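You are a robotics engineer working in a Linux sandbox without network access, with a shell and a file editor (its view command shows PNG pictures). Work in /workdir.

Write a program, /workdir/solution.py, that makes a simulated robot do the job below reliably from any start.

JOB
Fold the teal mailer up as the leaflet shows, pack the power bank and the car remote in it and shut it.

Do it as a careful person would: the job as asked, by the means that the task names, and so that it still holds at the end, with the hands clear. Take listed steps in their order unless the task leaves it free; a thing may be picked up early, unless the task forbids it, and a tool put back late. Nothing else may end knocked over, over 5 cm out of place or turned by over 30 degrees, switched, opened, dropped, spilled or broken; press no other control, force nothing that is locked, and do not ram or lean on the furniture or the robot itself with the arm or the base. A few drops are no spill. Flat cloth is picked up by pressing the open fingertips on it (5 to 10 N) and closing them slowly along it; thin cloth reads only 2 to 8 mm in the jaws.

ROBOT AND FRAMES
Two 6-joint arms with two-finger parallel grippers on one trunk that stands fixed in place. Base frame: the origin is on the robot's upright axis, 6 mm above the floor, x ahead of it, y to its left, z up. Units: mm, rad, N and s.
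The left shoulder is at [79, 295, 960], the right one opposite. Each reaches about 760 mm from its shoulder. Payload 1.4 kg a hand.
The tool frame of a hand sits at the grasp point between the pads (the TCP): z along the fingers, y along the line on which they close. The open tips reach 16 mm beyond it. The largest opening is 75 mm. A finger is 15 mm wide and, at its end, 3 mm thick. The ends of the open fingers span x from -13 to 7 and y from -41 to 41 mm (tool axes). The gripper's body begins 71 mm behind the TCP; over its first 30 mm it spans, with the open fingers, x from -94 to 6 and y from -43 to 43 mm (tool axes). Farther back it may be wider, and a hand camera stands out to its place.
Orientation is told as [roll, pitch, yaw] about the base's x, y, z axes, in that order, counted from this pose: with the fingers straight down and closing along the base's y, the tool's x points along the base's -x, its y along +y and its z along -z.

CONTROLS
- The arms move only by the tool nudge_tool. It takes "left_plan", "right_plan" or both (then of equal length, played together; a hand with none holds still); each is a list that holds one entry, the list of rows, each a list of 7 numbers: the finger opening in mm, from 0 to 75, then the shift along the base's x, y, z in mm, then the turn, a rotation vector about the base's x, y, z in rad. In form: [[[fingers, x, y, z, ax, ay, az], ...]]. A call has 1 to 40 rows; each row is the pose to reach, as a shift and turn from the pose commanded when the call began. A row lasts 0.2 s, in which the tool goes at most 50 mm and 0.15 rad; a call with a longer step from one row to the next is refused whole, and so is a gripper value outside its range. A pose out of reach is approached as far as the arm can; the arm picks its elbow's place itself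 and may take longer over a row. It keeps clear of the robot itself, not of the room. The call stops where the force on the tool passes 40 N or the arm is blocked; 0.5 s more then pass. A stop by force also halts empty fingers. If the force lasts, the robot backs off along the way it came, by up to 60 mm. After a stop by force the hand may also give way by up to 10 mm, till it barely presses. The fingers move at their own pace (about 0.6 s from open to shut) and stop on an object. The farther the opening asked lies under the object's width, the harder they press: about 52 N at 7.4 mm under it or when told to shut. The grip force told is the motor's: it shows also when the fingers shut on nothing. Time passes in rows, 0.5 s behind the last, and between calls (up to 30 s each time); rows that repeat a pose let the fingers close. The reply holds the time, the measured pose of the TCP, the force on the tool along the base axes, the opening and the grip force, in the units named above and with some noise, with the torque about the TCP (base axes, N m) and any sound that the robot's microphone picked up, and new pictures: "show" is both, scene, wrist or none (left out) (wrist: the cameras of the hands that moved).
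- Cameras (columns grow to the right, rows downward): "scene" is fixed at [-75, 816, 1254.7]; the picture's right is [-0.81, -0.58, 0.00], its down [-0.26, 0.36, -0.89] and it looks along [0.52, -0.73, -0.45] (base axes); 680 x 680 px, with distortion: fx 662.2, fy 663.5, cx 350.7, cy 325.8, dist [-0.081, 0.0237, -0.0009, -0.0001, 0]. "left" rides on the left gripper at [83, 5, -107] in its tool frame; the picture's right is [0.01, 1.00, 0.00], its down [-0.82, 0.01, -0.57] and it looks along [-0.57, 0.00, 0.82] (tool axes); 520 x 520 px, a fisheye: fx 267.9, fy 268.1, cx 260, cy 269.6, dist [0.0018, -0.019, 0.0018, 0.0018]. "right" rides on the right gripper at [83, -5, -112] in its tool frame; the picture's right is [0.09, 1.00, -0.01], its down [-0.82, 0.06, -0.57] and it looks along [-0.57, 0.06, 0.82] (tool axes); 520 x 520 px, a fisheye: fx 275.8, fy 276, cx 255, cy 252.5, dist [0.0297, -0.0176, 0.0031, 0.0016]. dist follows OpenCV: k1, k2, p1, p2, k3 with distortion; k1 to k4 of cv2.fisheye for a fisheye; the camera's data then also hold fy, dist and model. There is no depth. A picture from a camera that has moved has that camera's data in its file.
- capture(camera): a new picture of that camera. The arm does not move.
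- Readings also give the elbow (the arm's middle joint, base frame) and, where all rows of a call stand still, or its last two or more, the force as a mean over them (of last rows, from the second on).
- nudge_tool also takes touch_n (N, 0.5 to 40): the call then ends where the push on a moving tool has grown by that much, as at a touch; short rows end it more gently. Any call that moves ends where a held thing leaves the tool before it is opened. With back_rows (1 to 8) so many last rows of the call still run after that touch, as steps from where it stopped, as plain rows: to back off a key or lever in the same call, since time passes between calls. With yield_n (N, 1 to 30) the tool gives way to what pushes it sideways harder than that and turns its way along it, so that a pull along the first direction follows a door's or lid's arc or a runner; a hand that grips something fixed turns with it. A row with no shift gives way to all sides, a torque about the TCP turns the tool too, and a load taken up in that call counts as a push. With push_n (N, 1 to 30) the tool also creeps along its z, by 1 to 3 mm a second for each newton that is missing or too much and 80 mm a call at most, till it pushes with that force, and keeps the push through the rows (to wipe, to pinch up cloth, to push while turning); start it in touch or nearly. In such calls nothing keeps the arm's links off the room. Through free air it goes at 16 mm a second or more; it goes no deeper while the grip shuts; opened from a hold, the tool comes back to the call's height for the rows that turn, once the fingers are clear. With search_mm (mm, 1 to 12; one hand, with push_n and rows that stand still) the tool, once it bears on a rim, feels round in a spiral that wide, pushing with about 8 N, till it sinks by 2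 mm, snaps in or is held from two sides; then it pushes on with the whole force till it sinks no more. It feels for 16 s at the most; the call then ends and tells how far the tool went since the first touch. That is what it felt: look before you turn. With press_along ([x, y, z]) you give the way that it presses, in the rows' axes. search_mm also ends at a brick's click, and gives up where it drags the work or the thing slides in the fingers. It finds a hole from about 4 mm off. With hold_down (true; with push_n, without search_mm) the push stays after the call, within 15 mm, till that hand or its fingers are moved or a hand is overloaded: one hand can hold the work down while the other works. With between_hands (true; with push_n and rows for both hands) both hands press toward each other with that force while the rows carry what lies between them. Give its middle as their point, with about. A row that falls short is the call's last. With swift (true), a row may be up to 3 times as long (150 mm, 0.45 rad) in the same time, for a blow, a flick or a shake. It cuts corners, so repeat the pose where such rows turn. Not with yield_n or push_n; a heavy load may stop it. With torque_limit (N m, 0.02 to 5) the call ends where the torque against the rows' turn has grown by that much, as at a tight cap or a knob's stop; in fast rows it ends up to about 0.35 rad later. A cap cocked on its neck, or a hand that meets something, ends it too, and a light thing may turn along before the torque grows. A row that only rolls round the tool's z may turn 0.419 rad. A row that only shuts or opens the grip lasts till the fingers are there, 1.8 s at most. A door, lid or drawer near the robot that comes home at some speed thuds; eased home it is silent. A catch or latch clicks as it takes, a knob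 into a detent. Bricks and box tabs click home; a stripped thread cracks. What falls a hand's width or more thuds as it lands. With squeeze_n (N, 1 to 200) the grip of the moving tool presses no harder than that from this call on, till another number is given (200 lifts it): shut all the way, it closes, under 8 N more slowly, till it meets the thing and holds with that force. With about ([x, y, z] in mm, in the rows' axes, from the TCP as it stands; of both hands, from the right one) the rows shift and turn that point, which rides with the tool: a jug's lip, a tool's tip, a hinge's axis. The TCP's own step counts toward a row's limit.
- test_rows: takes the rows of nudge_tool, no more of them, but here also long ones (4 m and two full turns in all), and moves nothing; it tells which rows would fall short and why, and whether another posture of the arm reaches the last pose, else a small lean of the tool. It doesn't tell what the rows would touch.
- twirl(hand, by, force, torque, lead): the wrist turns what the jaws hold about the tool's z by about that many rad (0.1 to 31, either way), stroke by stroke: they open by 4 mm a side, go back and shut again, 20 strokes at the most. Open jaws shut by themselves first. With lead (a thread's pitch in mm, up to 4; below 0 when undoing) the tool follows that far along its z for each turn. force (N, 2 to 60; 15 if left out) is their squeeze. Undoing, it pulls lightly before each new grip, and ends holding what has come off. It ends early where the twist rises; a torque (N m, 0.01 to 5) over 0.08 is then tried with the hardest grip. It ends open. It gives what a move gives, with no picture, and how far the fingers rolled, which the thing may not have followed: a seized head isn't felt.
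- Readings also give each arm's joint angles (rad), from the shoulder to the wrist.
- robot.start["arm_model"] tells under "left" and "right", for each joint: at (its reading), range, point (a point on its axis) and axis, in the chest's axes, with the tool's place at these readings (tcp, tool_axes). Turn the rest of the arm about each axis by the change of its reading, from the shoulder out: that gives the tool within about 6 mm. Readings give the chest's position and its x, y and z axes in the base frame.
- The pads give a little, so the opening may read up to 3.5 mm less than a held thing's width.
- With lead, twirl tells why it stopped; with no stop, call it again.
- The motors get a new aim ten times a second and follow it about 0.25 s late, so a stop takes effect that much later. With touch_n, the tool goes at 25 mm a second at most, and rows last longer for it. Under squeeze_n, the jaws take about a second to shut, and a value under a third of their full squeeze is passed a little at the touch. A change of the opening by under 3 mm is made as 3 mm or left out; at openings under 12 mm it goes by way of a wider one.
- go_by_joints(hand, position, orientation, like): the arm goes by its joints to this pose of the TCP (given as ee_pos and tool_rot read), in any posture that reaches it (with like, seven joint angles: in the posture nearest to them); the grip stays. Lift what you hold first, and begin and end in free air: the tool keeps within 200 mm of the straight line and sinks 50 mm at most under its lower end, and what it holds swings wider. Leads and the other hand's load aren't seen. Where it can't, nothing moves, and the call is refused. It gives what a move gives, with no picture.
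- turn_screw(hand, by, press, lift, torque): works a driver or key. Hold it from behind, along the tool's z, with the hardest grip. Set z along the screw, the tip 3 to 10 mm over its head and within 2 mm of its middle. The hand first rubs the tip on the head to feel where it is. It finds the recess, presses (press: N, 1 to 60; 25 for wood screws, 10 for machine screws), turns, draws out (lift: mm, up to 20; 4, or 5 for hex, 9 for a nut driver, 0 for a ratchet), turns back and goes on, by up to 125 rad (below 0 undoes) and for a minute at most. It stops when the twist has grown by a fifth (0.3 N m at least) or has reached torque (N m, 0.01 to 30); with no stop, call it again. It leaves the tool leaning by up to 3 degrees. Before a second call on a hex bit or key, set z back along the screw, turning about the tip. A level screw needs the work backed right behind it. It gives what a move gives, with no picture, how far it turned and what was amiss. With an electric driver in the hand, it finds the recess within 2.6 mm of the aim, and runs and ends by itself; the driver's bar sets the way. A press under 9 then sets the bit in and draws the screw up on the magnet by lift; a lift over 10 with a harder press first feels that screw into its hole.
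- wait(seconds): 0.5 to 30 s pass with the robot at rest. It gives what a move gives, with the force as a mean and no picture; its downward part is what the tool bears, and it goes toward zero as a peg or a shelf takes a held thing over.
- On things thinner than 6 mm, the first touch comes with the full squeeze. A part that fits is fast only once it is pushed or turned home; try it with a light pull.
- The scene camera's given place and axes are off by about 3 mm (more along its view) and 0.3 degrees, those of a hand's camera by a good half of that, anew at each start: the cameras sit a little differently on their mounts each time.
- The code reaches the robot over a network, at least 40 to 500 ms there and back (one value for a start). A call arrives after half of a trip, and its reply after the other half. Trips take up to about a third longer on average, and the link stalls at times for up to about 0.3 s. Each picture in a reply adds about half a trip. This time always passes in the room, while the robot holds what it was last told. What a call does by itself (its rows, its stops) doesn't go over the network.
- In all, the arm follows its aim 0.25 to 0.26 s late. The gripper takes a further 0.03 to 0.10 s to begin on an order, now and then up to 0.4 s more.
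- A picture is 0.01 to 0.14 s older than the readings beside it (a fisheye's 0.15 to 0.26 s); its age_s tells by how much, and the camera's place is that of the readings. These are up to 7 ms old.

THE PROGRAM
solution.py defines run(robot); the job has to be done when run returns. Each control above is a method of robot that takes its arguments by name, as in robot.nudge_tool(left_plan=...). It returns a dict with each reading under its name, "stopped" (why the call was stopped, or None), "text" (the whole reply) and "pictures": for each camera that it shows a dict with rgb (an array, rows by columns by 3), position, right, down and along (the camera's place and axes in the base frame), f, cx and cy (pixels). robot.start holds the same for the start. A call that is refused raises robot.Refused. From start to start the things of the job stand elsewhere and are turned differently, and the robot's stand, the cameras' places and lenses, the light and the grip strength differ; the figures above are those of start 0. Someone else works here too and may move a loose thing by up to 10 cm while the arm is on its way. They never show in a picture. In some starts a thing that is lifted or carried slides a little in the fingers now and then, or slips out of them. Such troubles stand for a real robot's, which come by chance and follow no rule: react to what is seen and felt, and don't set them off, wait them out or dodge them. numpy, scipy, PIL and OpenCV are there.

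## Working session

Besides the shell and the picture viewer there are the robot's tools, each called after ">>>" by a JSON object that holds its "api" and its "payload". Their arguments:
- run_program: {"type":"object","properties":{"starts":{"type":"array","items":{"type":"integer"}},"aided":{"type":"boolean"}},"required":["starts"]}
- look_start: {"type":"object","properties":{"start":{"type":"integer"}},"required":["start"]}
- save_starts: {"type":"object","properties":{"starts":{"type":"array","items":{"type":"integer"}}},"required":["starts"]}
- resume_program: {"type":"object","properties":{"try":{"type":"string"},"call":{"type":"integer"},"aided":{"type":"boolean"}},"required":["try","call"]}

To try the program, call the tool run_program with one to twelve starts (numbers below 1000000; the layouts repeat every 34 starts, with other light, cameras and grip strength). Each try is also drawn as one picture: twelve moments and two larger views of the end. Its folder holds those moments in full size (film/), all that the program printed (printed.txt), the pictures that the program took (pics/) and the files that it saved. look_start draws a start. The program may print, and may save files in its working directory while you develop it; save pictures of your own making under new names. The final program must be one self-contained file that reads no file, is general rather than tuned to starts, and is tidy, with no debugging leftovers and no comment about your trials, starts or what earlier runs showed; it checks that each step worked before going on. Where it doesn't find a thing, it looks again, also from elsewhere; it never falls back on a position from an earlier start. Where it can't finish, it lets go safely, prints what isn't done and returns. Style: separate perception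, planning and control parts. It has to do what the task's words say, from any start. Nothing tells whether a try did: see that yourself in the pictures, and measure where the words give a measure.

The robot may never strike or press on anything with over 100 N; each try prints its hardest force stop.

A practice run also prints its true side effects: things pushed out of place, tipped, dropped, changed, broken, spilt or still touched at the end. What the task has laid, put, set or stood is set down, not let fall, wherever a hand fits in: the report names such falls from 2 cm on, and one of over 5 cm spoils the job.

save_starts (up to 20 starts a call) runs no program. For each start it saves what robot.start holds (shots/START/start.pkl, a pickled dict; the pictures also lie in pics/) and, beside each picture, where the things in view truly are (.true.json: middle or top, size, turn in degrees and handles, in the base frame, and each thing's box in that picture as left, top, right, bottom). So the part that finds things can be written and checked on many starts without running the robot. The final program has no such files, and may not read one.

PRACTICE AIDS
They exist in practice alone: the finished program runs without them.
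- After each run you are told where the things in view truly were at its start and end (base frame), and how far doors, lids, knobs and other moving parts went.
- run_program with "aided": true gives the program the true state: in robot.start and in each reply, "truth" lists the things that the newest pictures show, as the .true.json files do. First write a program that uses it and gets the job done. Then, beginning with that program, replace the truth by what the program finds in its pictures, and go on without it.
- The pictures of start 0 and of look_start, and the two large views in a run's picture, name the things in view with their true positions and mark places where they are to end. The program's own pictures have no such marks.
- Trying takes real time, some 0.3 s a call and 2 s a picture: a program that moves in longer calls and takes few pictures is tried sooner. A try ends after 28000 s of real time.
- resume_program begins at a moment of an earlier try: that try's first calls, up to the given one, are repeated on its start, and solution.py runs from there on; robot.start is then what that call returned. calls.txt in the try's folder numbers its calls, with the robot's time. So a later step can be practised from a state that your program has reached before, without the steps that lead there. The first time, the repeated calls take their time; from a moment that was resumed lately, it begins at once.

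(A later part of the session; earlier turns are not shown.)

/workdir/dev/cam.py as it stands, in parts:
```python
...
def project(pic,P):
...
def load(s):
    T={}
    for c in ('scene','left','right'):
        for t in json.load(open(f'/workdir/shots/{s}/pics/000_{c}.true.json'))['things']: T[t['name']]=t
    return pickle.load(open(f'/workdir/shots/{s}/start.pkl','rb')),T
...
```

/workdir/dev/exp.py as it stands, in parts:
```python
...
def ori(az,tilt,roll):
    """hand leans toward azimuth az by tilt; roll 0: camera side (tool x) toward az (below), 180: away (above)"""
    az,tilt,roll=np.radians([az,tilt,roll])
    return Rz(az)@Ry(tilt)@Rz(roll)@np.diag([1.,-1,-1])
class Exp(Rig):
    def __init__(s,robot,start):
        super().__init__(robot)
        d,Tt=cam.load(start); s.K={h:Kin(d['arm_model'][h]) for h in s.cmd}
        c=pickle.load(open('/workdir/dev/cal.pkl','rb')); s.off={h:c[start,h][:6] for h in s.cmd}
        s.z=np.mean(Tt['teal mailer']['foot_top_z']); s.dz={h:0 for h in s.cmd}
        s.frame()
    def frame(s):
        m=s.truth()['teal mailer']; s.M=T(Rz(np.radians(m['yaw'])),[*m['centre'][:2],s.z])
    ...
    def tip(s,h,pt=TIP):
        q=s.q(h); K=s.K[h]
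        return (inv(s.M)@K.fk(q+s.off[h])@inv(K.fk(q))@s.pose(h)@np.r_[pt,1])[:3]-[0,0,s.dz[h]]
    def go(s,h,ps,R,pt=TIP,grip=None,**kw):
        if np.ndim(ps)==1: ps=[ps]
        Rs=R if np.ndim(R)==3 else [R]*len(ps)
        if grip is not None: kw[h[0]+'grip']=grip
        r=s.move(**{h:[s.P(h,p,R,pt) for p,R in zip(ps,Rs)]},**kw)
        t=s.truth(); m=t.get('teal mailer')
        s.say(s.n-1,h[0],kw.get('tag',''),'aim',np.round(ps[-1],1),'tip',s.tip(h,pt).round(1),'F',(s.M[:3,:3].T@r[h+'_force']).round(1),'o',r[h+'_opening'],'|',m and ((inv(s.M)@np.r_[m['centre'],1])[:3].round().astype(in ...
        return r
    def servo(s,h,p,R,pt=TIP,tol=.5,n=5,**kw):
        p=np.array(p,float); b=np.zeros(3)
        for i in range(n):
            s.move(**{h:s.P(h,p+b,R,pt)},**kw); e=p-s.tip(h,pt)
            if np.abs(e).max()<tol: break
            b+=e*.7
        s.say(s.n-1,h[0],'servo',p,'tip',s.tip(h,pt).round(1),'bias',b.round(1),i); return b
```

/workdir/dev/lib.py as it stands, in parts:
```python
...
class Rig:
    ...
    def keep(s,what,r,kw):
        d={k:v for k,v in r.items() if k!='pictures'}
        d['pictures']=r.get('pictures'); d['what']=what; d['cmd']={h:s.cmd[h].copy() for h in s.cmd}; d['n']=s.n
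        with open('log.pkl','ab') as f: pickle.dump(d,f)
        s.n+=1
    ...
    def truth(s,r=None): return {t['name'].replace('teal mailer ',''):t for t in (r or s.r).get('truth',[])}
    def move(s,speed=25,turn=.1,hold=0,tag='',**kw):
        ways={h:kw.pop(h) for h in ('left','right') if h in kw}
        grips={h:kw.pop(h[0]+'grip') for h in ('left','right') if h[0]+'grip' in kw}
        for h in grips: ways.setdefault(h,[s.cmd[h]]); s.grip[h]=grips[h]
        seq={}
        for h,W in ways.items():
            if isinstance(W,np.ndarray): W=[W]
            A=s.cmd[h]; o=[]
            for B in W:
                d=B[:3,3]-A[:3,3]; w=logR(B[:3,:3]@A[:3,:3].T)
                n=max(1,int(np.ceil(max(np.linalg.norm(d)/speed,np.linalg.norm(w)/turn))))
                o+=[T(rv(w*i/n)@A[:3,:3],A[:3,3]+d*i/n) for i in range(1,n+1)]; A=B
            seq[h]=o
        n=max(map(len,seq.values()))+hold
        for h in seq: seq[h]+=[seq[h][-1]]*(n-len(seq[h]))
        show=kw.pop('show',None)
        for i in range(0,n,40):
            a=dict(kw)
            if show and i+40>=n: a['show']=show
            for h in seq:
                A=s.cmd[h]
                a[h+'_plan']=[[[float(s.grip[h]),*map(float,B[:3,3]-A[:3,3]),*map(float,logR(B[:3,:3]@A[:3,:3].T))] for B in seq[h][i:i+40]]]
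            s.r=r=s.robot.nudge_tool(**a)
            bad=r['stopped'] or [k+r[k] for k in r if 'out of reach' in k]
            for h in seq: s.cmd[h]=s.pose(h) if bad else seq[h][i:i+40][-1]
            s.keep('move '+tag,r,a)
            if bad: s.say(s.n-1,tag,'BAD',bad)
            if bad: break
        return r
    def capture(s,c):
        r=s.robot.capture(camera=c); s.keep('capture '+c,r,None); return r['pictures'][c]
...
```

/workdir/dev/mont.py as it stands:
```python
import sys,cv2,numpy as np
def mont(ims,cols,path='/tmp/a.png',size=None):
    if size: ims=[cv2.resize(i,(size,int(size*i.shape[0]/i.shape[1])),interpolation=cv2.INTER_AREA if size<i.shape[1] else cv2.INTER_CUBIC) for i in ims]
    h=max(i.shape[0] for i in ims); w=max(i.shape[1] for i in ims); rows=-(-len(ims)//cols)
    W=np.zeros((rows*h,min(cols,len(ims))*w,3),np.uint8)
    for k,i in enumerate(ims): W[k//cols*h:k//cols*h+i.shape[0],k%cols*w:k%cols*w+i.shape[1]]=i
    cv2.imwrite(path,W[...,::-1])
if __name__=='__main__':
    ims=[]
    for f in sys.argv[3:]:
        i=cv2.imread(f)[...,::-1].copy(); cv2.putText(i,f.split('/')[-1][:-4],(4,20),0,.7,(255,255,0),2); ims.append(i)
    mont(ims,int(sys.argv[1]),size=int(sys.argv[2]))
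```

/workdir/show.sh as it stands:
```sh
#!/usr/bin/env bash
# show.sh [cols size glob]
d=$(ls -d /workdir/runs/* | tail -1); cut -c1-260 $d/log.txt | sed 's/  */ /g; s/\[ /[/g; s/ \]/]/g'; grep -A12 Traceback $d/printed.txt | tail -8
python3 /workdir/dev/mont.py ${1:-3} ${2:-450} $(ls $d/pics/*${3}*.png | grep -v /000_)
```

```bash
cd /workdir; bash show.sh
```

```text
1 l aim [-50 30 60] tip [-49.7 30.6 60.8] F [-1.7 -3.9 0.6] o 0.0 | ([0, 0, 0], -91.0, 0) 
2 l hold aim [-50 30 10] tip [-50.9 29.4 11.2] F [-0.8 -0.6 1.1] o 0.0 | ([0, 0, 0], -91.0, 0) 
3 l hold aim [-50 30 -8] tip [-44.6 31.9 0.1] F [1.1 0.7 5.5] o 0.0 | ([2, 1, 0], -91.0, 0) 
4 r tilt15 aim [30 -116 30] tip [28.3 -117.7 31.7] F [-2.3 2.6 -1.3] o 36.0 | ([0, 0, 0], -91.0, 0) 
5 r aim [30 -116 6] tip [27.7 -116.2 7.4] F [-0.5 0.1 0.9] o 36.0 | ([0, 0, 0], -91.0, 0) 
8 r servo [30. -114. 0.5] tip [29.7 -113.8 0.3] bias [1. 0.2 -0.3] 2
9 r in aim [31. -109.8 0.7] tip [30.5 -109.7 0.6] F [0.9 -1.2 0.7] o 36.0 | ([0, 0, 0], -91.0, 0) 
10 r in aim [31. -105.8 0.7] tip [31.6 -109.3 -0.] F [1.2 -2.6 0.1] o 36.0 | ([0, 0, 0], -90.0, 0) 
12 r arc5 aim [31. -105.1 4.3] tip [31.8 -107.6 2.7] F [-0.9 -0.2 -0.5] o 36.0 | ([0, 0, 0], -90.0, 0) 
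13 r arc10 aim [31. -104.5 8.9] tip [29.5 -105.1 8.4] F [-0.1 -0. -1.2] o 36.0 | ([0, 0, 0], -90.0, 0) 
14 r arc20 aim [31. -102.1 17.8] tip [30.7 -104. 17.4] F [1.5 -1.7 -0.8] o 36.0 | ([0, 0, 0], -90.0, 0) 
15 r tilt30 aim [30 -116 30] tip [30.6 -115.3 29.4] F [-1.2 1.6 -1.] o 30.0 | ([0, 0, 0], -90.0, 0) 
16 r aim [30 -116 6] tip [30.3 -115.4 6.] F [0.6 -0.7 1.3] o 30.0 | ([0, 0, 0], -90.0, 0) 
20 r servo [30. -114. 0.5] tip [30.2 -114. 0.6] bias [-0.2 0.6 -0.1] 3
21 r in aim [29.8 -109.4 0.9] tip [30.2 -110.2 0.4] F [2.2 -1.6 1.] o 30.0 | ([0, 0, 0], -90.0, 0) 
22 r in aim [29.8 -105.4 0.9] tip [31. -108.5 -0.1] F [1.2 -1.6 0.9] o 30.0 | ([0, 1, 0], -90.0, 0) 
24 r arc5 aim [29.8 -104.7 4.5] tip [31. -108.2 1.7] F [0.2 -1.7 -1.6] o 30.0 | ([0, 2, 0], -90.0, 0) 
25 r arc10 aim [29.8 -104.1 9.1] tip [28.4 -105.8 7.1] F [-0.5 1. -2.9] o 30.0 | ([0, 2, 0], -90.0, 0) 
26 r arc20 aim [29.8 -101.7 18.] tip [30. -101.7 16.5] F [0.7 -1.4 0.5] o 30.0 | ([0, 2, 0], -90.0, 0) 
27 r tilt50 aim [30 -116 30] tip [31.1 -115.8 30.] F [1.7 -0.7 2.1] o 19.9 | ([0, 0, 0], -90.0, 0) 
28 r aim [30 -116 6] tip [30.7 -117.2 6.6] F [1.3 -0.7 1.4] o 19.9 | ([0, 0, 0], -90.0, 0) 
33 r servo [30. -114. 0.5] tip [30.3 -112.9 1.1] bias [-0.6 -0.6 -3.2] 4
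34 r in aim [29.4 -110.6 -2.2] tip [30.3 -108.8 0.9] F [1.1 -1.3 3.8] o 19.9 | ([1, 2, 0], -88.0, 0) 
35 r in aim [29.4 -106.6 -2.2] tip [31.2 -104.8 1.] F [0.5 -1.8 3.2] o 19.9 | ([2, 5, 0], -86.0, 0) 
37 r arc5 aim [29.4 -105.9 1.5] tip [31.3 -104.8 2.4] F [-0.8 0.8 -2.5] o 19.9 | ([3, 6, 0], -86.0, 0) 
38 r arc10 aim [29.4 -105.3 6.1] tip [30.8 -103.9 6.8] F [-1.6 0.4 -2.] o 19.9 | ([3, 6, 0], -86.0, 0) 
39 r arc20 aim [29.4 -102.9 15.] tip [29.8 -102.6 14.9] F [0.3 -0.5 -1.3] o 19.9 | ([3, 6, 0], -86.0, 0) 
40 r tilt8 aim [30 -116 30] tip [29.4 -116.7 29.4] F [1.2 -1.7 0.6] o 60.0 | ([0, 0, 0], -86.0, 0) 
41 r aim [30 -116 6] tip [29.2 -115.6 7.8] F [1.4 -1.5 1.2] o 60.0 | ([0, 0, 0], -86.0, 0) 
44 r servo [30. -114. 0.5] tip [30. -114.1 0.3] bias [0.6 0.5 -0.7] 2
45 r in aim [30.6 -109.5 0.3] tip [30.4 -109.2 1.6] F [1.4 -1.1 0.] o 60.0 | ([0, 0, 0], -86.0, 0) 
46 r in aim [30.6 -105.5 0.3] tip [30.6 -105.3 1.4] F [0.7 -0.9 0.3] o 60.0 | ([0, 0, 0], -86.0, 0) 
48 r arc5 aim [30.6 -104.8 3.9] tip [30.8 -105.3 3.] F [2.2 -3.7 0.4] o 60.0 | ([0, 0, 0], -86.0, 0) 
49 r arc10 aim [30.6 -104.2 8.5] tip [31.4 -104.7 7.4] F [-0.6 0.1 -1.2] o 60.0 | ([0, 0, 0], -86.0, 0) 
50 r arc20 aim [30.6 -101.8 17.4] tip [31.2 -101.7 16.2] F [-0.2 -1.2 -0.8] o 60.0 | ([0, 0, 0], -86.0, 0) 
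```

```bash
cd /workdir; cat > /tmp/t.py <<'E'
import sys; sys.path.insert(0,'dev')
from cam import *
from mont import mont
ims=[]
for s in range(34):
    d,T=load(s); z=T['teal mailer']['foot_top_z'][0]
    Y,X=np.meshgrid(np.arange(660,-660,-4.),np.arange(1000,80,-4.)); P=np.stack([X,Y,X*0+z],-1)
    out=np.zeros(X.shape+(3,),np.uint8)
    for c in ('left','right'):
        pic=d['pictures'][c]; uv=project(pic,P).astype(np.float32); im=cv2.remap(pic['rgb'],uv[...,0],uv[...,1],cv2.INTER_LINEAR)
        m=(im.sum(2)>out.sum(2)); out[m]=im[m]
    for x in (200,300,400,500,600,700): cv2.line(out,(0,(1000-x)//4),(8 if x!=300 else 400,(1000-x)//4),(255,0,0))
    cv2.putText(out,str(s),(4,20),0,.7,(255,255,0),2); ims.append(out)
mont(ims,6)
E
python3 /tmp/t.py
```

```text
(no output)
```

View /tmp/a.png

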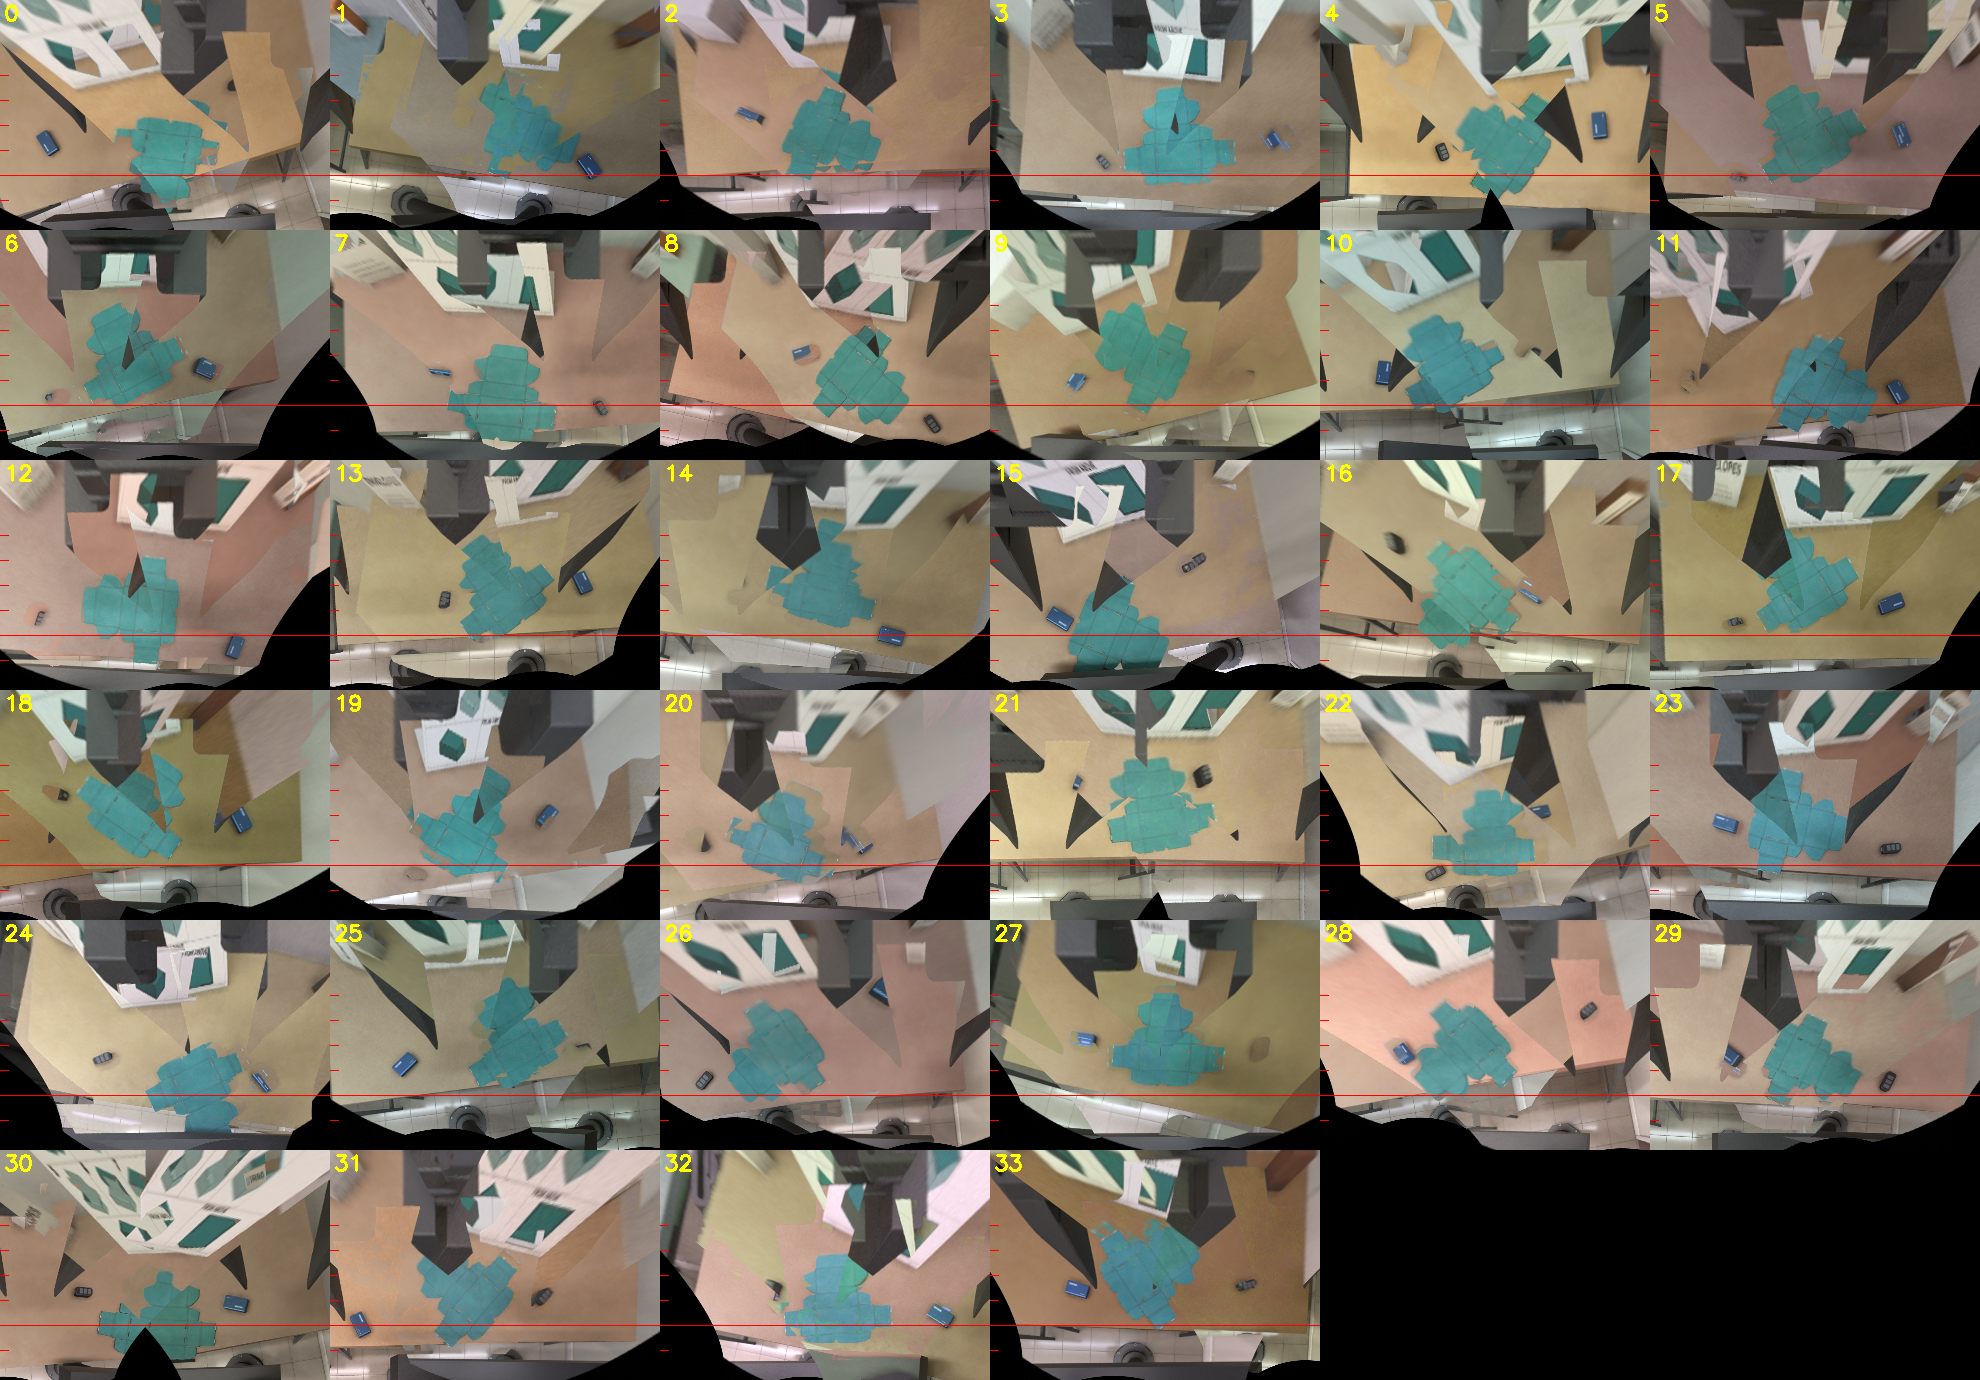

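```bash
cd /workdir
cat > solution.py <<'E'
import sys; sys.path.insert(0,'/workdir/dev')
from exp import *
def run(robot):
    g=Exp(robot,27); L,R='left','right'
    A=ori(170,30,0)
    g.go(L,[20,40,60],A,grip=0,speed=40)
    for z in (10,-9): g.go(L,[20,40,z],A,speed=10,tag='hold')
    ang=lambda: g.truth()['front wall']['now']
    X=22
    for tilt,o in ((12,30),(25,30),(5,60),(40,20)):
        g.frame()
        B=ori(-90,tilt,90); pt=np.array([1.5,0,16]); sg=np.sign(B[1,1]); pt[1]=-sg*o/2
        g.go(R,[X,-118,30],B,pt,grip=o,speed=40,tag='tilt%d'%tilt)
        g.go(R,[X,-118,-4],B,pt,speed=10); z0=g.tip(R,pt)[2]
        g.go(R,[X,-118,2],B,pt,speed=10)
        b=g.servo(R,[X,-113,z0+.8],B,pt)
        for y in (-108,-102): g.go(R,b+[X,y,z0+1.2],B,pt,speed=3,tag='in')
        g.capture(R)
        arc=lambda a,r:np.array([X,-52.5-r*np.cos(np.radians(a)),r*np.sin(np.radians(a))])
        for a in (5,10,20):
            g.go(R,b+arc(a,50),B,pt,speed=3,tag='arc%d'%a)
        if ang()>5: break
    else: return
    for a in (30,45): g.go(R,b+arc(a,50),B,pt,speed=3,tag='arc%d'%a)
    g.capture(R)
    B=ori(-90,35,90)
    g.go(R,arc(45,45),B,pt,speed=3,tag='in')
    g.go(R,arc(45,70),B,pt,speed=3,tag='out')
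    g.go(R,[30,-110,80],B,pt,speed=10,tag='off')
    g.go(R,[30,-110,80],B,pt,hold=25,tag='wait')
    g.capture('scene')
E
```

```text
(no output)
```

>>> {"api": "run_program", "payload": {"starts": [27], "aided": true}}

```text
start 27: the program ran to its end; ended at 57 s after 59 calls; force stops 0; side effects: post box is still touched; picture: runs/009_start27/film.png
truly, at the start (base frame, mm): teal mailer middle [452.0, -17.0, 734.0], turned -91.0 degrees; power bank middle [521.0, 287.0, 740.0], turned -98.0 degrees; teal mailer inside top [456.0, -17.0, 735.0], turned -91.0 degrees; car remote middle [495.0, -349.0, 741.0], turned -1.0 degrees; teal mailer left front ear middle [373.0, 91.0, 734.0], turned to -0.0 degrees (shut 90.0, open 0.0); teal mailer front wall middle [371.0, -17.0, 734.0], turned to 0.0 degrees (shut 90.0, open 0.0); teal mailer left outer wall middle [453.0, 100.0, 734.0], turned to -0.0 degrees (shut 90.0, open 0.0); teal mailer left wall top middle [454.0, 132.0, 734.0], turned to 0.0 degrees (shut 90.0, open 0.0); teal mailer right front ear middle [371.0, -124.0, 734.0], turned to -0.0 degrees (shut 90.0, open 0.0); teal mailer left inner wall middle [454.0, 164.0, 734.0], turned to 0.0 degrees (shut 90.0, open 0.0); teal mailer right outer wall middle [451.0, -135.0, 734.0], turned to -0.0 degrees (shut 90.0, open 0.0); teal mailer right wall top middle [451.0, -167.0, 734.0], turned to 0.0 degrees (shut 90.0, open 0.0); teal mailer right inner wall middle [450.0, -199.0, 734.0], turned to 0.0 degrees (shut 90.0, open 0.0); teal mailer left back ear middle [533.0, 90.0, 734.0], turned to 0.0 degrees (shut 90.0, open 0.0); teal mailer back wall middle [534.0, -18.0, 734.0], turned to -0.0 degrees (shut 90.0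, open 0.0); teal mailer right back ear middle [531.0, -126.0, 734.0], turned to 0.0 degrees (shut 90.0, open 0.0)
truly, at the end (base frame, mm): teal mailer middle [452.0, -18.0, 734.0], turned -91.0 degrees; power bank middle [521.0, 287.0, 740.0], turned -98.0 degrees; teal mailer inside top [456.0, -18.0, 735.0], turned -91.0 degrees; car remote middle [495.0, -349.0, 741.0], turned -1.0 degrees; teal mailer back wall middle [534.0, -18.0, 734.0], turned to 0.0 degrees (shut 90.0, open 0.0); teal mailer right back ear middle [531.0, -126.0, 734.0], turned to 0.0 degrees (shut 90.0, open 0.0); teal mailer right outer wall middle [451.0, -135.0, 734.0], turned to 0.0 degrees (shut 90.0, open 0.0); teal mailer front wall middle [371.0, -17.0, 734.0], turned to -0.0 degrees (shut 90.0, open 0.0); teal mailer lid middle [614.0, -19.0, 734.0], turned to -0.0 degrees (shut 90.0, open 0.0); teal mailer left back ear middle [534.0, 90.0, 734.0], turned to 0.0 degrees (shut 90.0, open 0.0); teal mailer left outer wall middle [454.0, 100.0, 734.0], turned to 0.0 degrees (shut 90.0, open 0.0); teal mailer right wall top middle [451.0, -167.0, 734.0], turned to -0.0 degrees (shut 90.0, open 0.0); teal mailer right lid wing middle [613.0, -117.0, 734.0], turned to 0.0 degrees (shut 90.0, open 0.0); teal mailer right front ear middle [371.0, -125.0, 734.0], turned to 0.0 degrees (shut 90.0, open 0.0); teal mailer left lid wing middle [615.0, 79.0, 734.0], turned to 0.0 degrees (shut 90.0, open 0.0); teal mailer left wall top middle [454.0, 132.0, 734.0], turned to -0.0 degrees (shut 90.0, open 0.0)
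truly, parts that move: teal mailer left front ear turns from 90 (shut) to 0 (open) degrees: -0 at the start, -0 to -0 on the way, -0 at the end; teal mailer front wall turns from 90 (shut) to 0 (open) degrees: 0 at the start, 0 to 0 on the way, -0 at the end; teal mailer left outer wall turns from 90 (shut) to 0 (open) degrees: -0 at the start, -0 to -0 on the way, 0 at the end; teal mailer left wall top turns from 90 (shut) to 0 (open) degrees: 0 at the start, 0 to 0 on the way, -0 at the end; teal mailer right front ear turns from 90 (shut) to 0 (open) degrees: -0 at the start, -0 to -0 on the way, 0 at the end; teal mailer left inner wall turns from 90 (shut) to 0 (open) degrees: 0 at the start, 0 to 0 on the way, 0 at the end; teal mailer right outer wall turns from 90 (shut) to 0 (open) degrees: -0 at the start, -0 to -0 on the way, 0 at the end; teal mailer right wall top turns from 90 (shut) to 0 (open) degrees: 0 at the start, 0 to 0 on the way, -0 at the end
```

```bash
cd /workdir; bash show.sh
```

```text
1 l aim [20 40 60] tip [20.9 40.9 60.3] F [-3.3 -5. -0.1] o 0.0 | ([0, 0, 0], -91.0, 0) 
2 l hold aim [20 40 10] tip [19.1 39.3 11.7] F [-0.5 -0.1 1.] o 0.0 | ([0, 0, 0], -91.0, 0) 
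3 l hold aim [20 40 -9] tip [20.7 37.4 -0.7] F [0.6 2. 10.4] o 0.0 | ([0, 0, 0], -91.0, 0) 
4 tilt12 BAD ['right hand out of reach, approached as far as the arm canrow 9 (row 9: the arm would meet the other arm; short by 11.0 mm and 0.07 rad)']
4 r tilt12 aim [22 -118 30] tip [64.6 -137.9 138.4] F [-1.3 0.7 0.3] o 30.0 | ([0, 0, 0], -91.0, 0) 
5 BAD ['right hand out of reach, approached as far as the arm canrow 1 (row 1: the arm would meet the other arm; short by 11.0 mm and 0.052 rad)']
5 r aim [22 -118 -4] tip [64.7 -137.9 138.3] F [-0.1 0.2 1.1] o 30.0 | ([0, 0, 0], -91.0, 0) 
6 BAD ['right hand out of reach, approached as far as the arm canrow 1 (row 1: the arm would meet the other arm; short by 10.0 mm and 0.052 rad)']
6 r aim [22 -118 2] tip [64.7 -137.9 138.3] F [0.3 0.3 0.4] o 30.0 | ([0, 0, 0], -91.0, 0) 
7 BAD ['right hand out of reach, approached as far as the arm canrow 1 (row 1: the arm would meet the other arm; short by 8.0 mm and 0.087 rad)']
8 BAD ['right hand out of reach, approached as far as the arm canrow 1 (row 1: the arm would meet the other arm; short by 12.0 mm and 0.087 rad)']
9 BAD ['right hand out of reach, approached as far as the arm canrow 1 (row 1: the arm would meet the other arm; short by 17.0 mm and 0.087 rad)']
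10 BAD ['right hand out of reach, approached as far as the arm canrow 1 (row 1: the arm would meet the other arm; short by 20.0 mm and 0.087 rad)']
IK miss right [-97.5251848 -43.227978 141.35213953] 16.341421174275833 [0.92 1.33 0.06 1.54 1.74 -0.65]
11 BAD ['right hand out of reach, approached as far as the arm canrow 1 (row 1: the arm would meet the other arm; short by 24.0 mm and 0.105 rad)']
11 r servo [22. -113. 139.11213953] tip [64.7 -137.9 138.3] bias [-149.4 87.2 2.8] 4
IK miss right [-127.40648101 -20.7849725 142.31213953] 48.22512246037577 [0.92 1.35 0.07 1.54 1.74 -0.65]
12 in BAD ['right hand out of reach, approached as far as the arm canrow 1 (row 1: the arm would meet the other arm; short by 3.0 mm and 0.017 rad)']
12 r in aim [-127.4 -20.8 142.3] tip [64.7 -137.9 138.3] F [-0. 0.4 1.4] o 30.0 | ([0, 0, 0], -91.0, 0) 
IK miss right [-127.40648101 -14.7849725 142.31213953] 51.799901951581916 [0.91 1.35 0.07 1.54 1.74 -0.66]
13 in BAD ['right hand out of reach, approached as far as the arm canrow 2 (row 2: the arm would meet the other arm; short by 5.0 mm and 0.017 rad)']
13 r in aim [-127.4 -14.8 142.3] tip [64.7 -137.9 138.3] F [1.3 0.9 -0.6] o 30.0 | ([0, 0, 0], -91.0, 0) 
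IK miss right [-127.40648101 -15.09470741 7.15778714] 36.62574238764301 [0.91 1.56 0.13 1.31 1.74 -0.66]
15 arc5 BAD ['right hand out of reach, approached as far as the arm canrow 1 (row 1: the arm would meet the other arm; short by 4.0 mm and 0.017 rad)']
15 r arc5 aim [-127.4 -15.1 7.2] tip [64.7 -137.9 138.3] F [-0.4 -0.1 0.1] o 30.0 | ([0, 0, 0], -91.0, 0) 
IK miss right [-127.40648101 -14.52536015 11.48240888] 37.097401120269495 [0.91 1.55 0.13 1.32 1.74 -0.66]
16 arc10 BAD ['right hand out of reach, approached as far as the arm canrow 1 (row 1: the arm would meet the other arm; short by 3.0 mm and 0.017 rad)']
16 r arc10 aim [-127.4 -14.5 11.5] tip [64.7 -137.9 138.3] F [-0.4 0.4 -0.8] o 30.0 | ([0, 0, 0], -91.0, 0) 
IK miss right [-127.40648101 -12.26960354 19.90100717] 38.68044448710825 [0.9 1.54 0.11 1.34 1.74 -0.66]
17 arc20 BAD ['right hand out of reach, approached as far as the arm canrow 2 (row 2: the arm would meet the other arm; short by 6.0 mm and 0.017 rad)']
17 r arc20 aim [-127.4 -12.3 19.9] tip [64.7 -137.9 138.3] F [0.7 0.2 0.7] o 30.0 | ([0, 0, 0], -91.0, 0) 
18 tilt25 BAD ['right hand out of reach, approached as far as the arm canrow 1 (row 1: the arm would meet the other arm; short by 12.0 mm and 0.087 rad)']
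18 r tilt25 aim [22 -118 30] tip [64.7 -137.9 138.3] F [-0.6 0.4 0.8] o 30.0 | ([0, 0, 0], -91.0, 0) 
19 BAD ['right hand out of reach, approached as far as the arm canrow 1 (row 1: the arm would meet the other arm; short by 10.0 mm and 0.052 rad)']
19 r aim [22 -118 -4] tip [64.7 -137.9 138.3] F [-0.5 1. 1.] o 30.0 | ([0, 0, 0], -91.0, 0) 
20 BAD ['right hand out of reach, approached as far as the arm canrow 1 (row 1: the arm would meet the other arm; short by 9.0 mm and 0.052 rad)']
20 r aim [22 -118 2] tip [64.7 -137.9 138.3] F [0.4 0.6 0.9] o 30.0 | ([0, 0, 0], -91.0, 0) 
21 BAD ['right hand out of reach, approached as far as the arm canrow 1 (row 1: the arm would meet the other arm; short by 7.0 mm and 0.087 rad)']
22 BAD ['right hand out of reach, approached as far as the arm canrow 1 (row 1: the arm would meet the other arm; short by 11.0 mm and 0.087 rad)']
23 BAD ['right hand out of reach, approached as far as the arm canrow 1 (row 1: the arm would meet the other arm; short by 14.0 mm and 0.087 rad)']
24 BAD ['right hand out of reach, approached as far as the arm canrow 1 (row 1: the arm would meet the other arm; short by 18.0 mm and 0.087 rad)']
25 BAD ['right hand out of reach, approached as far as the arm canrow 1 (row 1: the arm would meet the other arm; short by 22.0 mm and 0.087 rad)']
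25 r servo [22. -113. 139.11213953] tip [64.7 -137.9 138.3] bias [-149.4 87.2 2.8] 4
IK miss right [-127.40648101 -20.7849725 142.31213953] 23.717336215894235 [0.97 1.36 0.06 1.46 1.93 -0.63]
26 in BAD ['right hand out of reach, approached as far as the arm canrow 2 (row 2: the arm would meet the other arm; short by 5.0 mm and 0.017 rad)']
26 r in aim [-127.4 -20.8 142.3] tip [64.7 -137.9 138.3] F [0.5 -0.5 0.9] o 30.0 | ([0, 0, 0], -91.0, 0) 
IK miss right [-127.40648101 -14.7849725 142.31213953] 26.418835405121463 [0.97 1.36 0.07 1.46 1.93 -0.64]
27 in BAD ['right hand out of reach, approached as far as the arm canrow 2 (row 2: the arm would meet the other arm; short by 6.0 mm and 0.017 rad)']
27 r in aim [-127.4 -14.8 142.3] tip [64.7 -137.9 138.3] F [0.4 0. 0.7] o 30.0 | ([0, 0, 0], -91.0, 0) 
IK miss right [-127.40648101 -15.09470741 7.15778714] 1.2262213087666898 [0.97 1.54 0.2 1.14 1.93 -0.64]
29 arc5 BAD ['right hand out of reach, approached as far as the arm canrow 1 (row 1: the arm would meet the other arm; short by 4.0 mm and 0.017 rad)']
29 r arc5 aim [-127.4 -15.1 7.2] tip [64.7 -137.9 138.3] F [0.5 0.6 0.4] o 30.0 | ([0, 0, 0], -91.0, 0) 
IK miss right [-127.40648101 -14.52536015 11.48240888] 1.8124924200711767 [0.96 1.48 0.31 1.09 1.93 -0.64]
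30 arc10 BAD ['right hand out of reach, approached as far as the arm canrow 2 (row 2: the arm would meet the other arm; short by 5.0 mm and 0.017 rad)']
30 r arc10 aim [-127.4 -14.5 11.5] tip [64.7 -137.9 138.3] F [0.3 0.4 -0.1] o 30.0 | ([0, 0, 0], -91.0, 0) 
IK miss right [-127.40648101 -12.26960354 19.90100717] 4.163004924817924 [0.96 1.46 0.33 1.1 1.93 -0.64]
31 arc20 BAD ['right hand out of reach, approached as far as the arm canrow 1 (row 1: the arm would meet the other arm; short by 4.0 mm and 0.017 rad)']
31 r arc20 aim [-127.4 -12.3 19.9] tip [64.7 -137.9 138.3] F [0.9 0.9 0.6] o 30.0 | ([0, 0, 0], -91.0, 0) 
32 tilt5 BAD ['right hand out of reach, approached as far as the arm canrow 1 (row 1: the arm would meet the other arm; short by 16.0 mm and 0.087 rad)']
32 r tilt5 aim [22 -118 30] tip [54.6 -148.1 136.9] F [0.8 -0.8 0.4] o 60.0 | ([0, 0, 0], -91.0, 0) 
33 BAD ['right hand out of reach, approached as far as the arm canrow 1 (row 1: the arm would meet the other arm; short by 10.0 mm and 0.052 rad)']
33 r aim [22 -118 -4] tip [54.6 -148.1 136.9] F [1. -1. -0.2] o 60.0 | ([0, 0, 0], -91.0, 0) 
34 BAD ['right hand out of reach, approached as far as the arm canrow 1 (row 1: the arm would meet the other arm; short by 9.0 mm and 0.052 rad)']
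34 r aim [22 -118 2] tip [54.6 -148.1 136.9] F [1.7 -1. -0.3] o 60.0 | ([0, 0, 0], -91.0, 0) 
35 BAD ['right hand out of reach, approached as far as the arm canrow 1 (row 1: the arm would meet the other arm; short by 9.0 mm and 0.087 rad)']
36 BAD ['right hand out of reach, approached as far as the arm canrow 1 (row 1: the arm would meet the other arm; short by 12.0 mm and 0.087 rad)']
37 BAD ['right hand out of reach, approached as far as the arm canrow 1 (row 1: the arm would meet the other arm; short by 17.0 mm and 0.087 rad)']
IK miss right [-46.395046 -39.29998234 139.39254344] 12.527100699181405 [0.79 1.33 0.06 1.54 1.63 -0.76]
38 BAD ['right hand out of reach, approached as far as the arm canrow 1 (row 1: the arm would meet the other arm; short by 24.0 mm and 0.087 rad)']
IK miss right [-69.19339466 -14.73330979 139.95254344] 32.64156768009657 [0.79 1.34 0.06 1.54 1.63 -0.77]
39 BAD ['right hand out of reach, approached as far as the arm canrow 1 (row 1: the arm would meet the other arm; short by 22.0 mm and 0.087 rad)']
39 r servo [22. -113. 137.71254344] tip [54.6 -148.1 136.9] bias [-114. 122.8 2.8] 4
IK miss right [-91.99174333 14.83336276 140.91254344] 62.80910940133453 [0.78 1.36 0.06 1.54 1.63 -0.78]
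40 in BAD ['right hand out of reach, approached as far as the arm canrow 1 (row 1: the arm would meet the other arm; short by 3.0 mm and 0.017 rad)']
40 r in aim [-92. 14.8 140.9] tip [54.6 -148.1 136.9] F [0.7 -1. -0.4] o 60.0 | ([1, 0, 0], -91.0, 0) 
IK miss right [-91.99174333 20.83336276 140.91254344] 66.7190906215169 [0.77 1.36 0.06 1.54 1.63 -0.79]
41 in BAD ['right hand out of reach, approached as far as the arm canrow 2 (row 2: the arm would meet the other arm; short by 6.0 mm and 0.017 rad)']
41 r in aim [-92. 20.8 140.9] tip [54.6 -148.1 136.9] F [1.8 -0.9 -0.5] o 60.0 | ([1, 0, 0], -91.0, 0) 
IK miss right [-91.99174333 20.52362785 7.15778714] 60.040669026381146 [0.77 1.57 0.11 1.39 1.63 -0.78]
43 arc5 BAD ['right hand out of reach, approached as far as the arm canrow 1 (row 1: the arm would meet the other arm; short by 4.0 mm and 0.017 rad)']
43 r arc5 aim [-92. 20.5 7.2] tip [54.6 -148.1 136.9] F [0.7 -1.1 0.3] o 60.0 | ([1, 0, 0], -91.0, 0) 
IK miss right [-91.99174333 21.09297511 11.48240888] 60.60696210748536 [0.77 1.56 0.1 1.4 1.63 -0.78]
44 arc10 BAD ['right hand out of reach, approached as far as the arm canrow 2 (row 2: the arm would meet the other arm; short by 6.0 mm and 0.017 rad)']
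44 r arc10 aim [-92. 21.1 11.5] tip [54.6 -148.1 136.9] F [1.1 -0.1 -0.6] o 60.0 | ([1, 0, 0], -91.0, 0) 
IK miss right [-91.99174333 23.34873172 19.90100717] 62.50087835994571 [0.77 1.55 0.09 1.42 1.63 -0.79]
45 arc20 BAD ['right hand out of reach, approached as far as the arm canrow 2 (row 2: the arm would meet the other arm; short by 5.0 mm and 0.017 rad)']
45 r arc20 aim [-92. 23.3 19.9] tip [54.6 -148.1 136.9] F [1.5 -1.1 -0.3] o 60.0 | ([1, 0, 0], -91.0, 0) 
46 tilt40 BAD ['right hand out of reach, approached as far as the arm canrow 1 (row 1: the arm would meet the other arm; short by 12.0 mm and 0.087 rad)']
46 r tilt40 aim [22 -118 30] tip [67.4 -133.7 138.4] F [-0.3 -0.2 0.1] o 19.9 | ([0, 0, 0], -91.0, 0) 
47 BAD ['right hand out of reach, approached as far as the arm canrow 1 (row 1: the arm would meet the other arm; short by 10.0 mm and 0.052 rad)']
47 r aim [22 -118 -4] tip [67.4 -133.7 138.4] F [-0.1 -0. 0.3] o 19.9 | ([0, 0, 0], -91.0, 0) 
48 BAD ['right hand out of reach, approached as far as the arm canrow 1 (row 1: the arm would meet the other arm; short by 10.0 mm and 0.07 rad)']
48 r aim [22 -118 2] tip [67.4 -133.7 138.4] F [-1. 0.2 0.6] o 19.9 | ([0, 0, 0], -91.0, 0) 
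49 BAD ['right hand out of reach, approached as far as the arm canrow 1 (row 1: the arm would meet the other arm; short by 6.0 mm and 0.087 rad)']
50 BAD ['right hand out of reach, approached as far as the arm canrow 1 (row 1: the arm would meet the other arm; short by 8.0 mm and 0.087 rad)']
51 BAD ['right hand out of reach, approached as far as the arm canrow 1 (row 1: the arm would meet the other arm; short by 12.0 mm and 0.087 rad)']
52 BAD ['right hand out of reach, approached as far as the arm canrow 1 (row 1: the arm would meet the other arm; short by 15.0 mm and 0.087 rad)']
53 BAD ['right hand out of reach, approached as far as the arm canrow 1 (row 1: the arm would meet the other arm; short by 19.0 mm and 0.087 rad)']
53 r servo [22. -113. 139.21709161] tip [67.4 -133.7 138.4] bias [-159. 72.3 2.8] 4
54 in BAD ['right hand out of reach, approached as far as the arm canrow 1 (row 1: the arm would meet the other arm; short by 3.0 mm and 0.017 rad)']
54 r in aim [-137. -35.7 142.4] tip [67.4 -133.7 138.4] F [0.2 -0.6 0.4] o 19.9 | ([0, 0, 0], -91.0, 0) 
55 in BAD ['right hand out of reach, approached as far as the arm canrow 1 (row 1: the arm would meet the other arm; short by 3.0 mm and 0.017 rad)']
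55 r in aim [-137. -29.7 142.4] tip [67.4 -133.7 138.4] F [-0.2 -0.1 0.5] o 19.9 | ([0, 0, 0], -91.0, 0) 
57 arc5 BAD ['right hand out of reach, approached as far as the arm canrow 1 (row 1: the arm would meet the other arm; short by 4.0 mm and 0.017 rad)']
57 r arc5 aim [-137. -30. 7.2] tip [67.4 -133.7 138.4] F [-0.1 0.2 1.] o 19.9 | ([0, 0, 0], -91.0, 0) 
58 arc10 BAD ['right hand out of reach, approached as far as the arm canrow 2 (row 2: the arm would meet the other arm; short by 6.0 mm and 0.017 rad)']
58 r arc10 aim [-137. -29.4 11.5] tip [67.4 -133.7 138.4] F [0. -0.3 1.] o 19.9 | ([0, 0, 0], -91.0, 0) 
59 arc20 BAD ['right hand out of reach, approached as far as the arm canrow 2 (row 2: the arm would meet the other arm; short by 6.0 mm and 0.017 rad)']
59 r arc20 aim [-137. -27.1 19.9] tip [67.4 -133.7 138.4] F [0.3 -0.5 0.7] o 19.9 | ([0, 0, 0], -91.0, 0) 
```

```bash
cd /workdir; python3 - <<'E'
s=open('dev/lib.py').read()
s=s.replace("            if bad: break","            if bad and 'touch_n' not in a: raise RuntimeError(bad)\n            if bad: break")
open('dev/lib.py','w').write(s)
s=open('solution.py').read()
s=s.replace("A=ori(170,30,0)","A=ori(170,42,0)").replace("[20,40,60],A,grip=0","[-30,15,60],A,grip=75").replace("[20,40,z]","[-30,15,z]").replace("(10,-9)","(10,-12)").replace("X=22","X=20")
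open('solution.py','w').write(s)
E
```

```text
(no output)
```

>>> {"api": "run_program", "payload": {"starts": [27], "aided": true}}

```text
start 27: the program crashed; ended at 40 s after 32 calls; force stops 0; side effects: post box is still touched; post box back is still touched; picture: runs/010_start27/film.png
truly, at the start (base frame, mm): teal mailer middle [452.0, -17.0, 734.0], turned -91.0 degrees; power bank middle [521.0, 287.0, 740.0], turned -98.0 degrees; teal mailer inside top [456.0, -17.0, 735.0], turned -91.0 degrees; car remote middle [495.0, -349.0, 741.0], turned -1.0 degrees; teal mailer left front ear middle [373.0, 91.0, 734.0], turned to -0.0 degrees (shut 90.0, open 0.0); teal mailer front wall middle [371.0, -17.0, 734.0], turned to 0.0 degrees (shut 90.0, open 0.0); teal mailer left outer wall middle [453.0, 100.0, 734.0], turned to -0.0 degrees (shut 90.0, open 0.0); teal mailer left wall top middle [454.0, 132.0, 734.0], turned to 0.0 degrees (shut 90.0, open 0.0); teal mailer right front ear middle [371.0, -124.0, 734.0], turned to -0.0 degrees (shut 90.0, open 0.0); teal mailer left inner wall middle [454.0, 164.0, 734.0], turned to 0.0 degrees (shut 90.0, open 0.0); teal mailer right outer wall middle [451.0, -135.0, 734.0], turned to -0.0 degrees (shut 90.0, open 0.0); teal mailer right wall top middle [451.0, -167.0, 734.0], turned to 0.0 degrees (shut 90.0, open 0.0); teal mailer right inner wall middle [450.0, -199.0, 734.0], turned to 0.0 degrees (shut 90.0, open 0.0); teal mailer left back ear middle [533.0, 90.0, 734.0], turned to 0.0 degrees (shut 90.0, open 0.0); teal mailer back wall middle [534.0, -18.0, 734.0], turned to -0.0 degrees (shut 90.0, open 0.0); teal mailer right back ear middle [531.0, -126.0, 734.0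], turned to 0.0 degrees (shut 90.0, open 0.0)
truly, at the end (base frame, mm): teal mailer middle [456.0, -21.0, 734.0], turned -90.0 degrees; power bank middle [521.0, 287.0, 740.0], turned -98.0 degrees; teal mailer inside top [460.0, -21.0, 735.0], turned -90.0 degrees; car remote middle [495.0, -349.0, 741.0], turned -1.0 degrees; teal mailer front wall middle [375.0, -20.0, 734.0], turned to 1.3 degrees (shut 90.0, open 0.0); teal mailer back wall middle [538.0, -21.0, 734.0], turned to -0.0 degrees (shut 90.0, open 0.0); teal mailer left outer wall middle [457.0, 97.0, 734.0], turned to 0.0 degrees (shut 90.0, open 0.0); teal mailer right front ear middle [375.0, -128.0, 734.0], turned to 0.0 degrees (shut 90.0, open 0.0); teal mailer left back ear middle [537.0, 87.0, 734.0], turned to 0.0 degrees (shut 90.0, open 0.0); teal mailer left wall top middle [457.0, 129.0, 734.0], turned to -0.0 degrees (shut 90.0, open 0.0); teal mailer left front ear middle [376.0, 88.0, 734.0], turned to 0.0 degrees (shut 90.0, open 0.0); teal mailer right outer wall middle [455.0, -138.0, 734.0], turned to 0.0 degrees (shut 90.0, open 0.0); teal mailer left inner wall middle [457.0, 161.0, 734.0], turned to -0.0 degrees (shut 90.0, open 0.0); teal mailer lid middle [617.0, -21.0, 734.0], turned to 0.0 degrees (shut 90.0, open 0.0); teal mailer left lid wing middle [618.0, 77.0, 734.0], turned to 0.0 degrees (shut 90.0, open 0.0); teal mailer right back ear middle [536.0, -129.0, 734.0], turned to 0.0 degrees (shut 90.0, open 0.0)
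truly, parts that move: teal mailer left front ear turns from 90 (shut) to 0 (open) degrees: -0 at the start, -0 to -0 on the way, 0 at the end; teal mailer front wall turns from 90 (shut) to 0 (open) degrees: 0 at the start, 0 to 2.8 on the way, 1.3 at the end; teal mailer left outer wall turns from 90 (shut) to 0 (open) degrees: -0 at the start, -0 to -0 on the way, 0 at the end; teal mailer left wall top turns from 90 (shut) to 0 (open) degrees: 0 at the start, 0 to 0 on the way, -0 at the end; teal mailer right front ear turns from 90 (shut) to 0 (open) degrees: -0 at the start, -0 to -0 on the way, 0 at the end; teal mailer left inner wall turns from 90 (shut) to 0 (open) degrees: 0 at the start, 0 to 0 on the way, -0 at the end; teal mailer right outer wall turns from 90 (shut) to 0 (open) degrees: -0 at the start, -0 to -0 on the way, 0 at the end; teal mailer right wall top turns from 90 (shut) to 0 (open) degrees: 0 at the start, 0 to 0 on the way, 0 at the end
Traceback (most recent call last):
  File "solution.py", line 16, in run
    b=g.servo(R,[X,-113,z0+.8],B,pt)
  File "/workdir/dev/exp.py", line 35, in servo
    s.move(**{h:s.P(h,p+b,R,pt)},**kw); e=p-s.tip(h,pt)
    ~~~~~~^^^^^^^^^^^^^^^^^^^^^^^^^^^^
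  File "/workdir/dev/lib.py", line 81, in move
    if bad and 'touch_n' not in a: raise RuntimeError(bad)
                                   ^^^^^^^^^^^^^^^^^^^^^^^
RuntimeError: ['right hand out of reach, approached as far as the arm canrow 1 (row 1: the arm would meet the other arm; short by 4.0 mm and 0.0 rad)']
```

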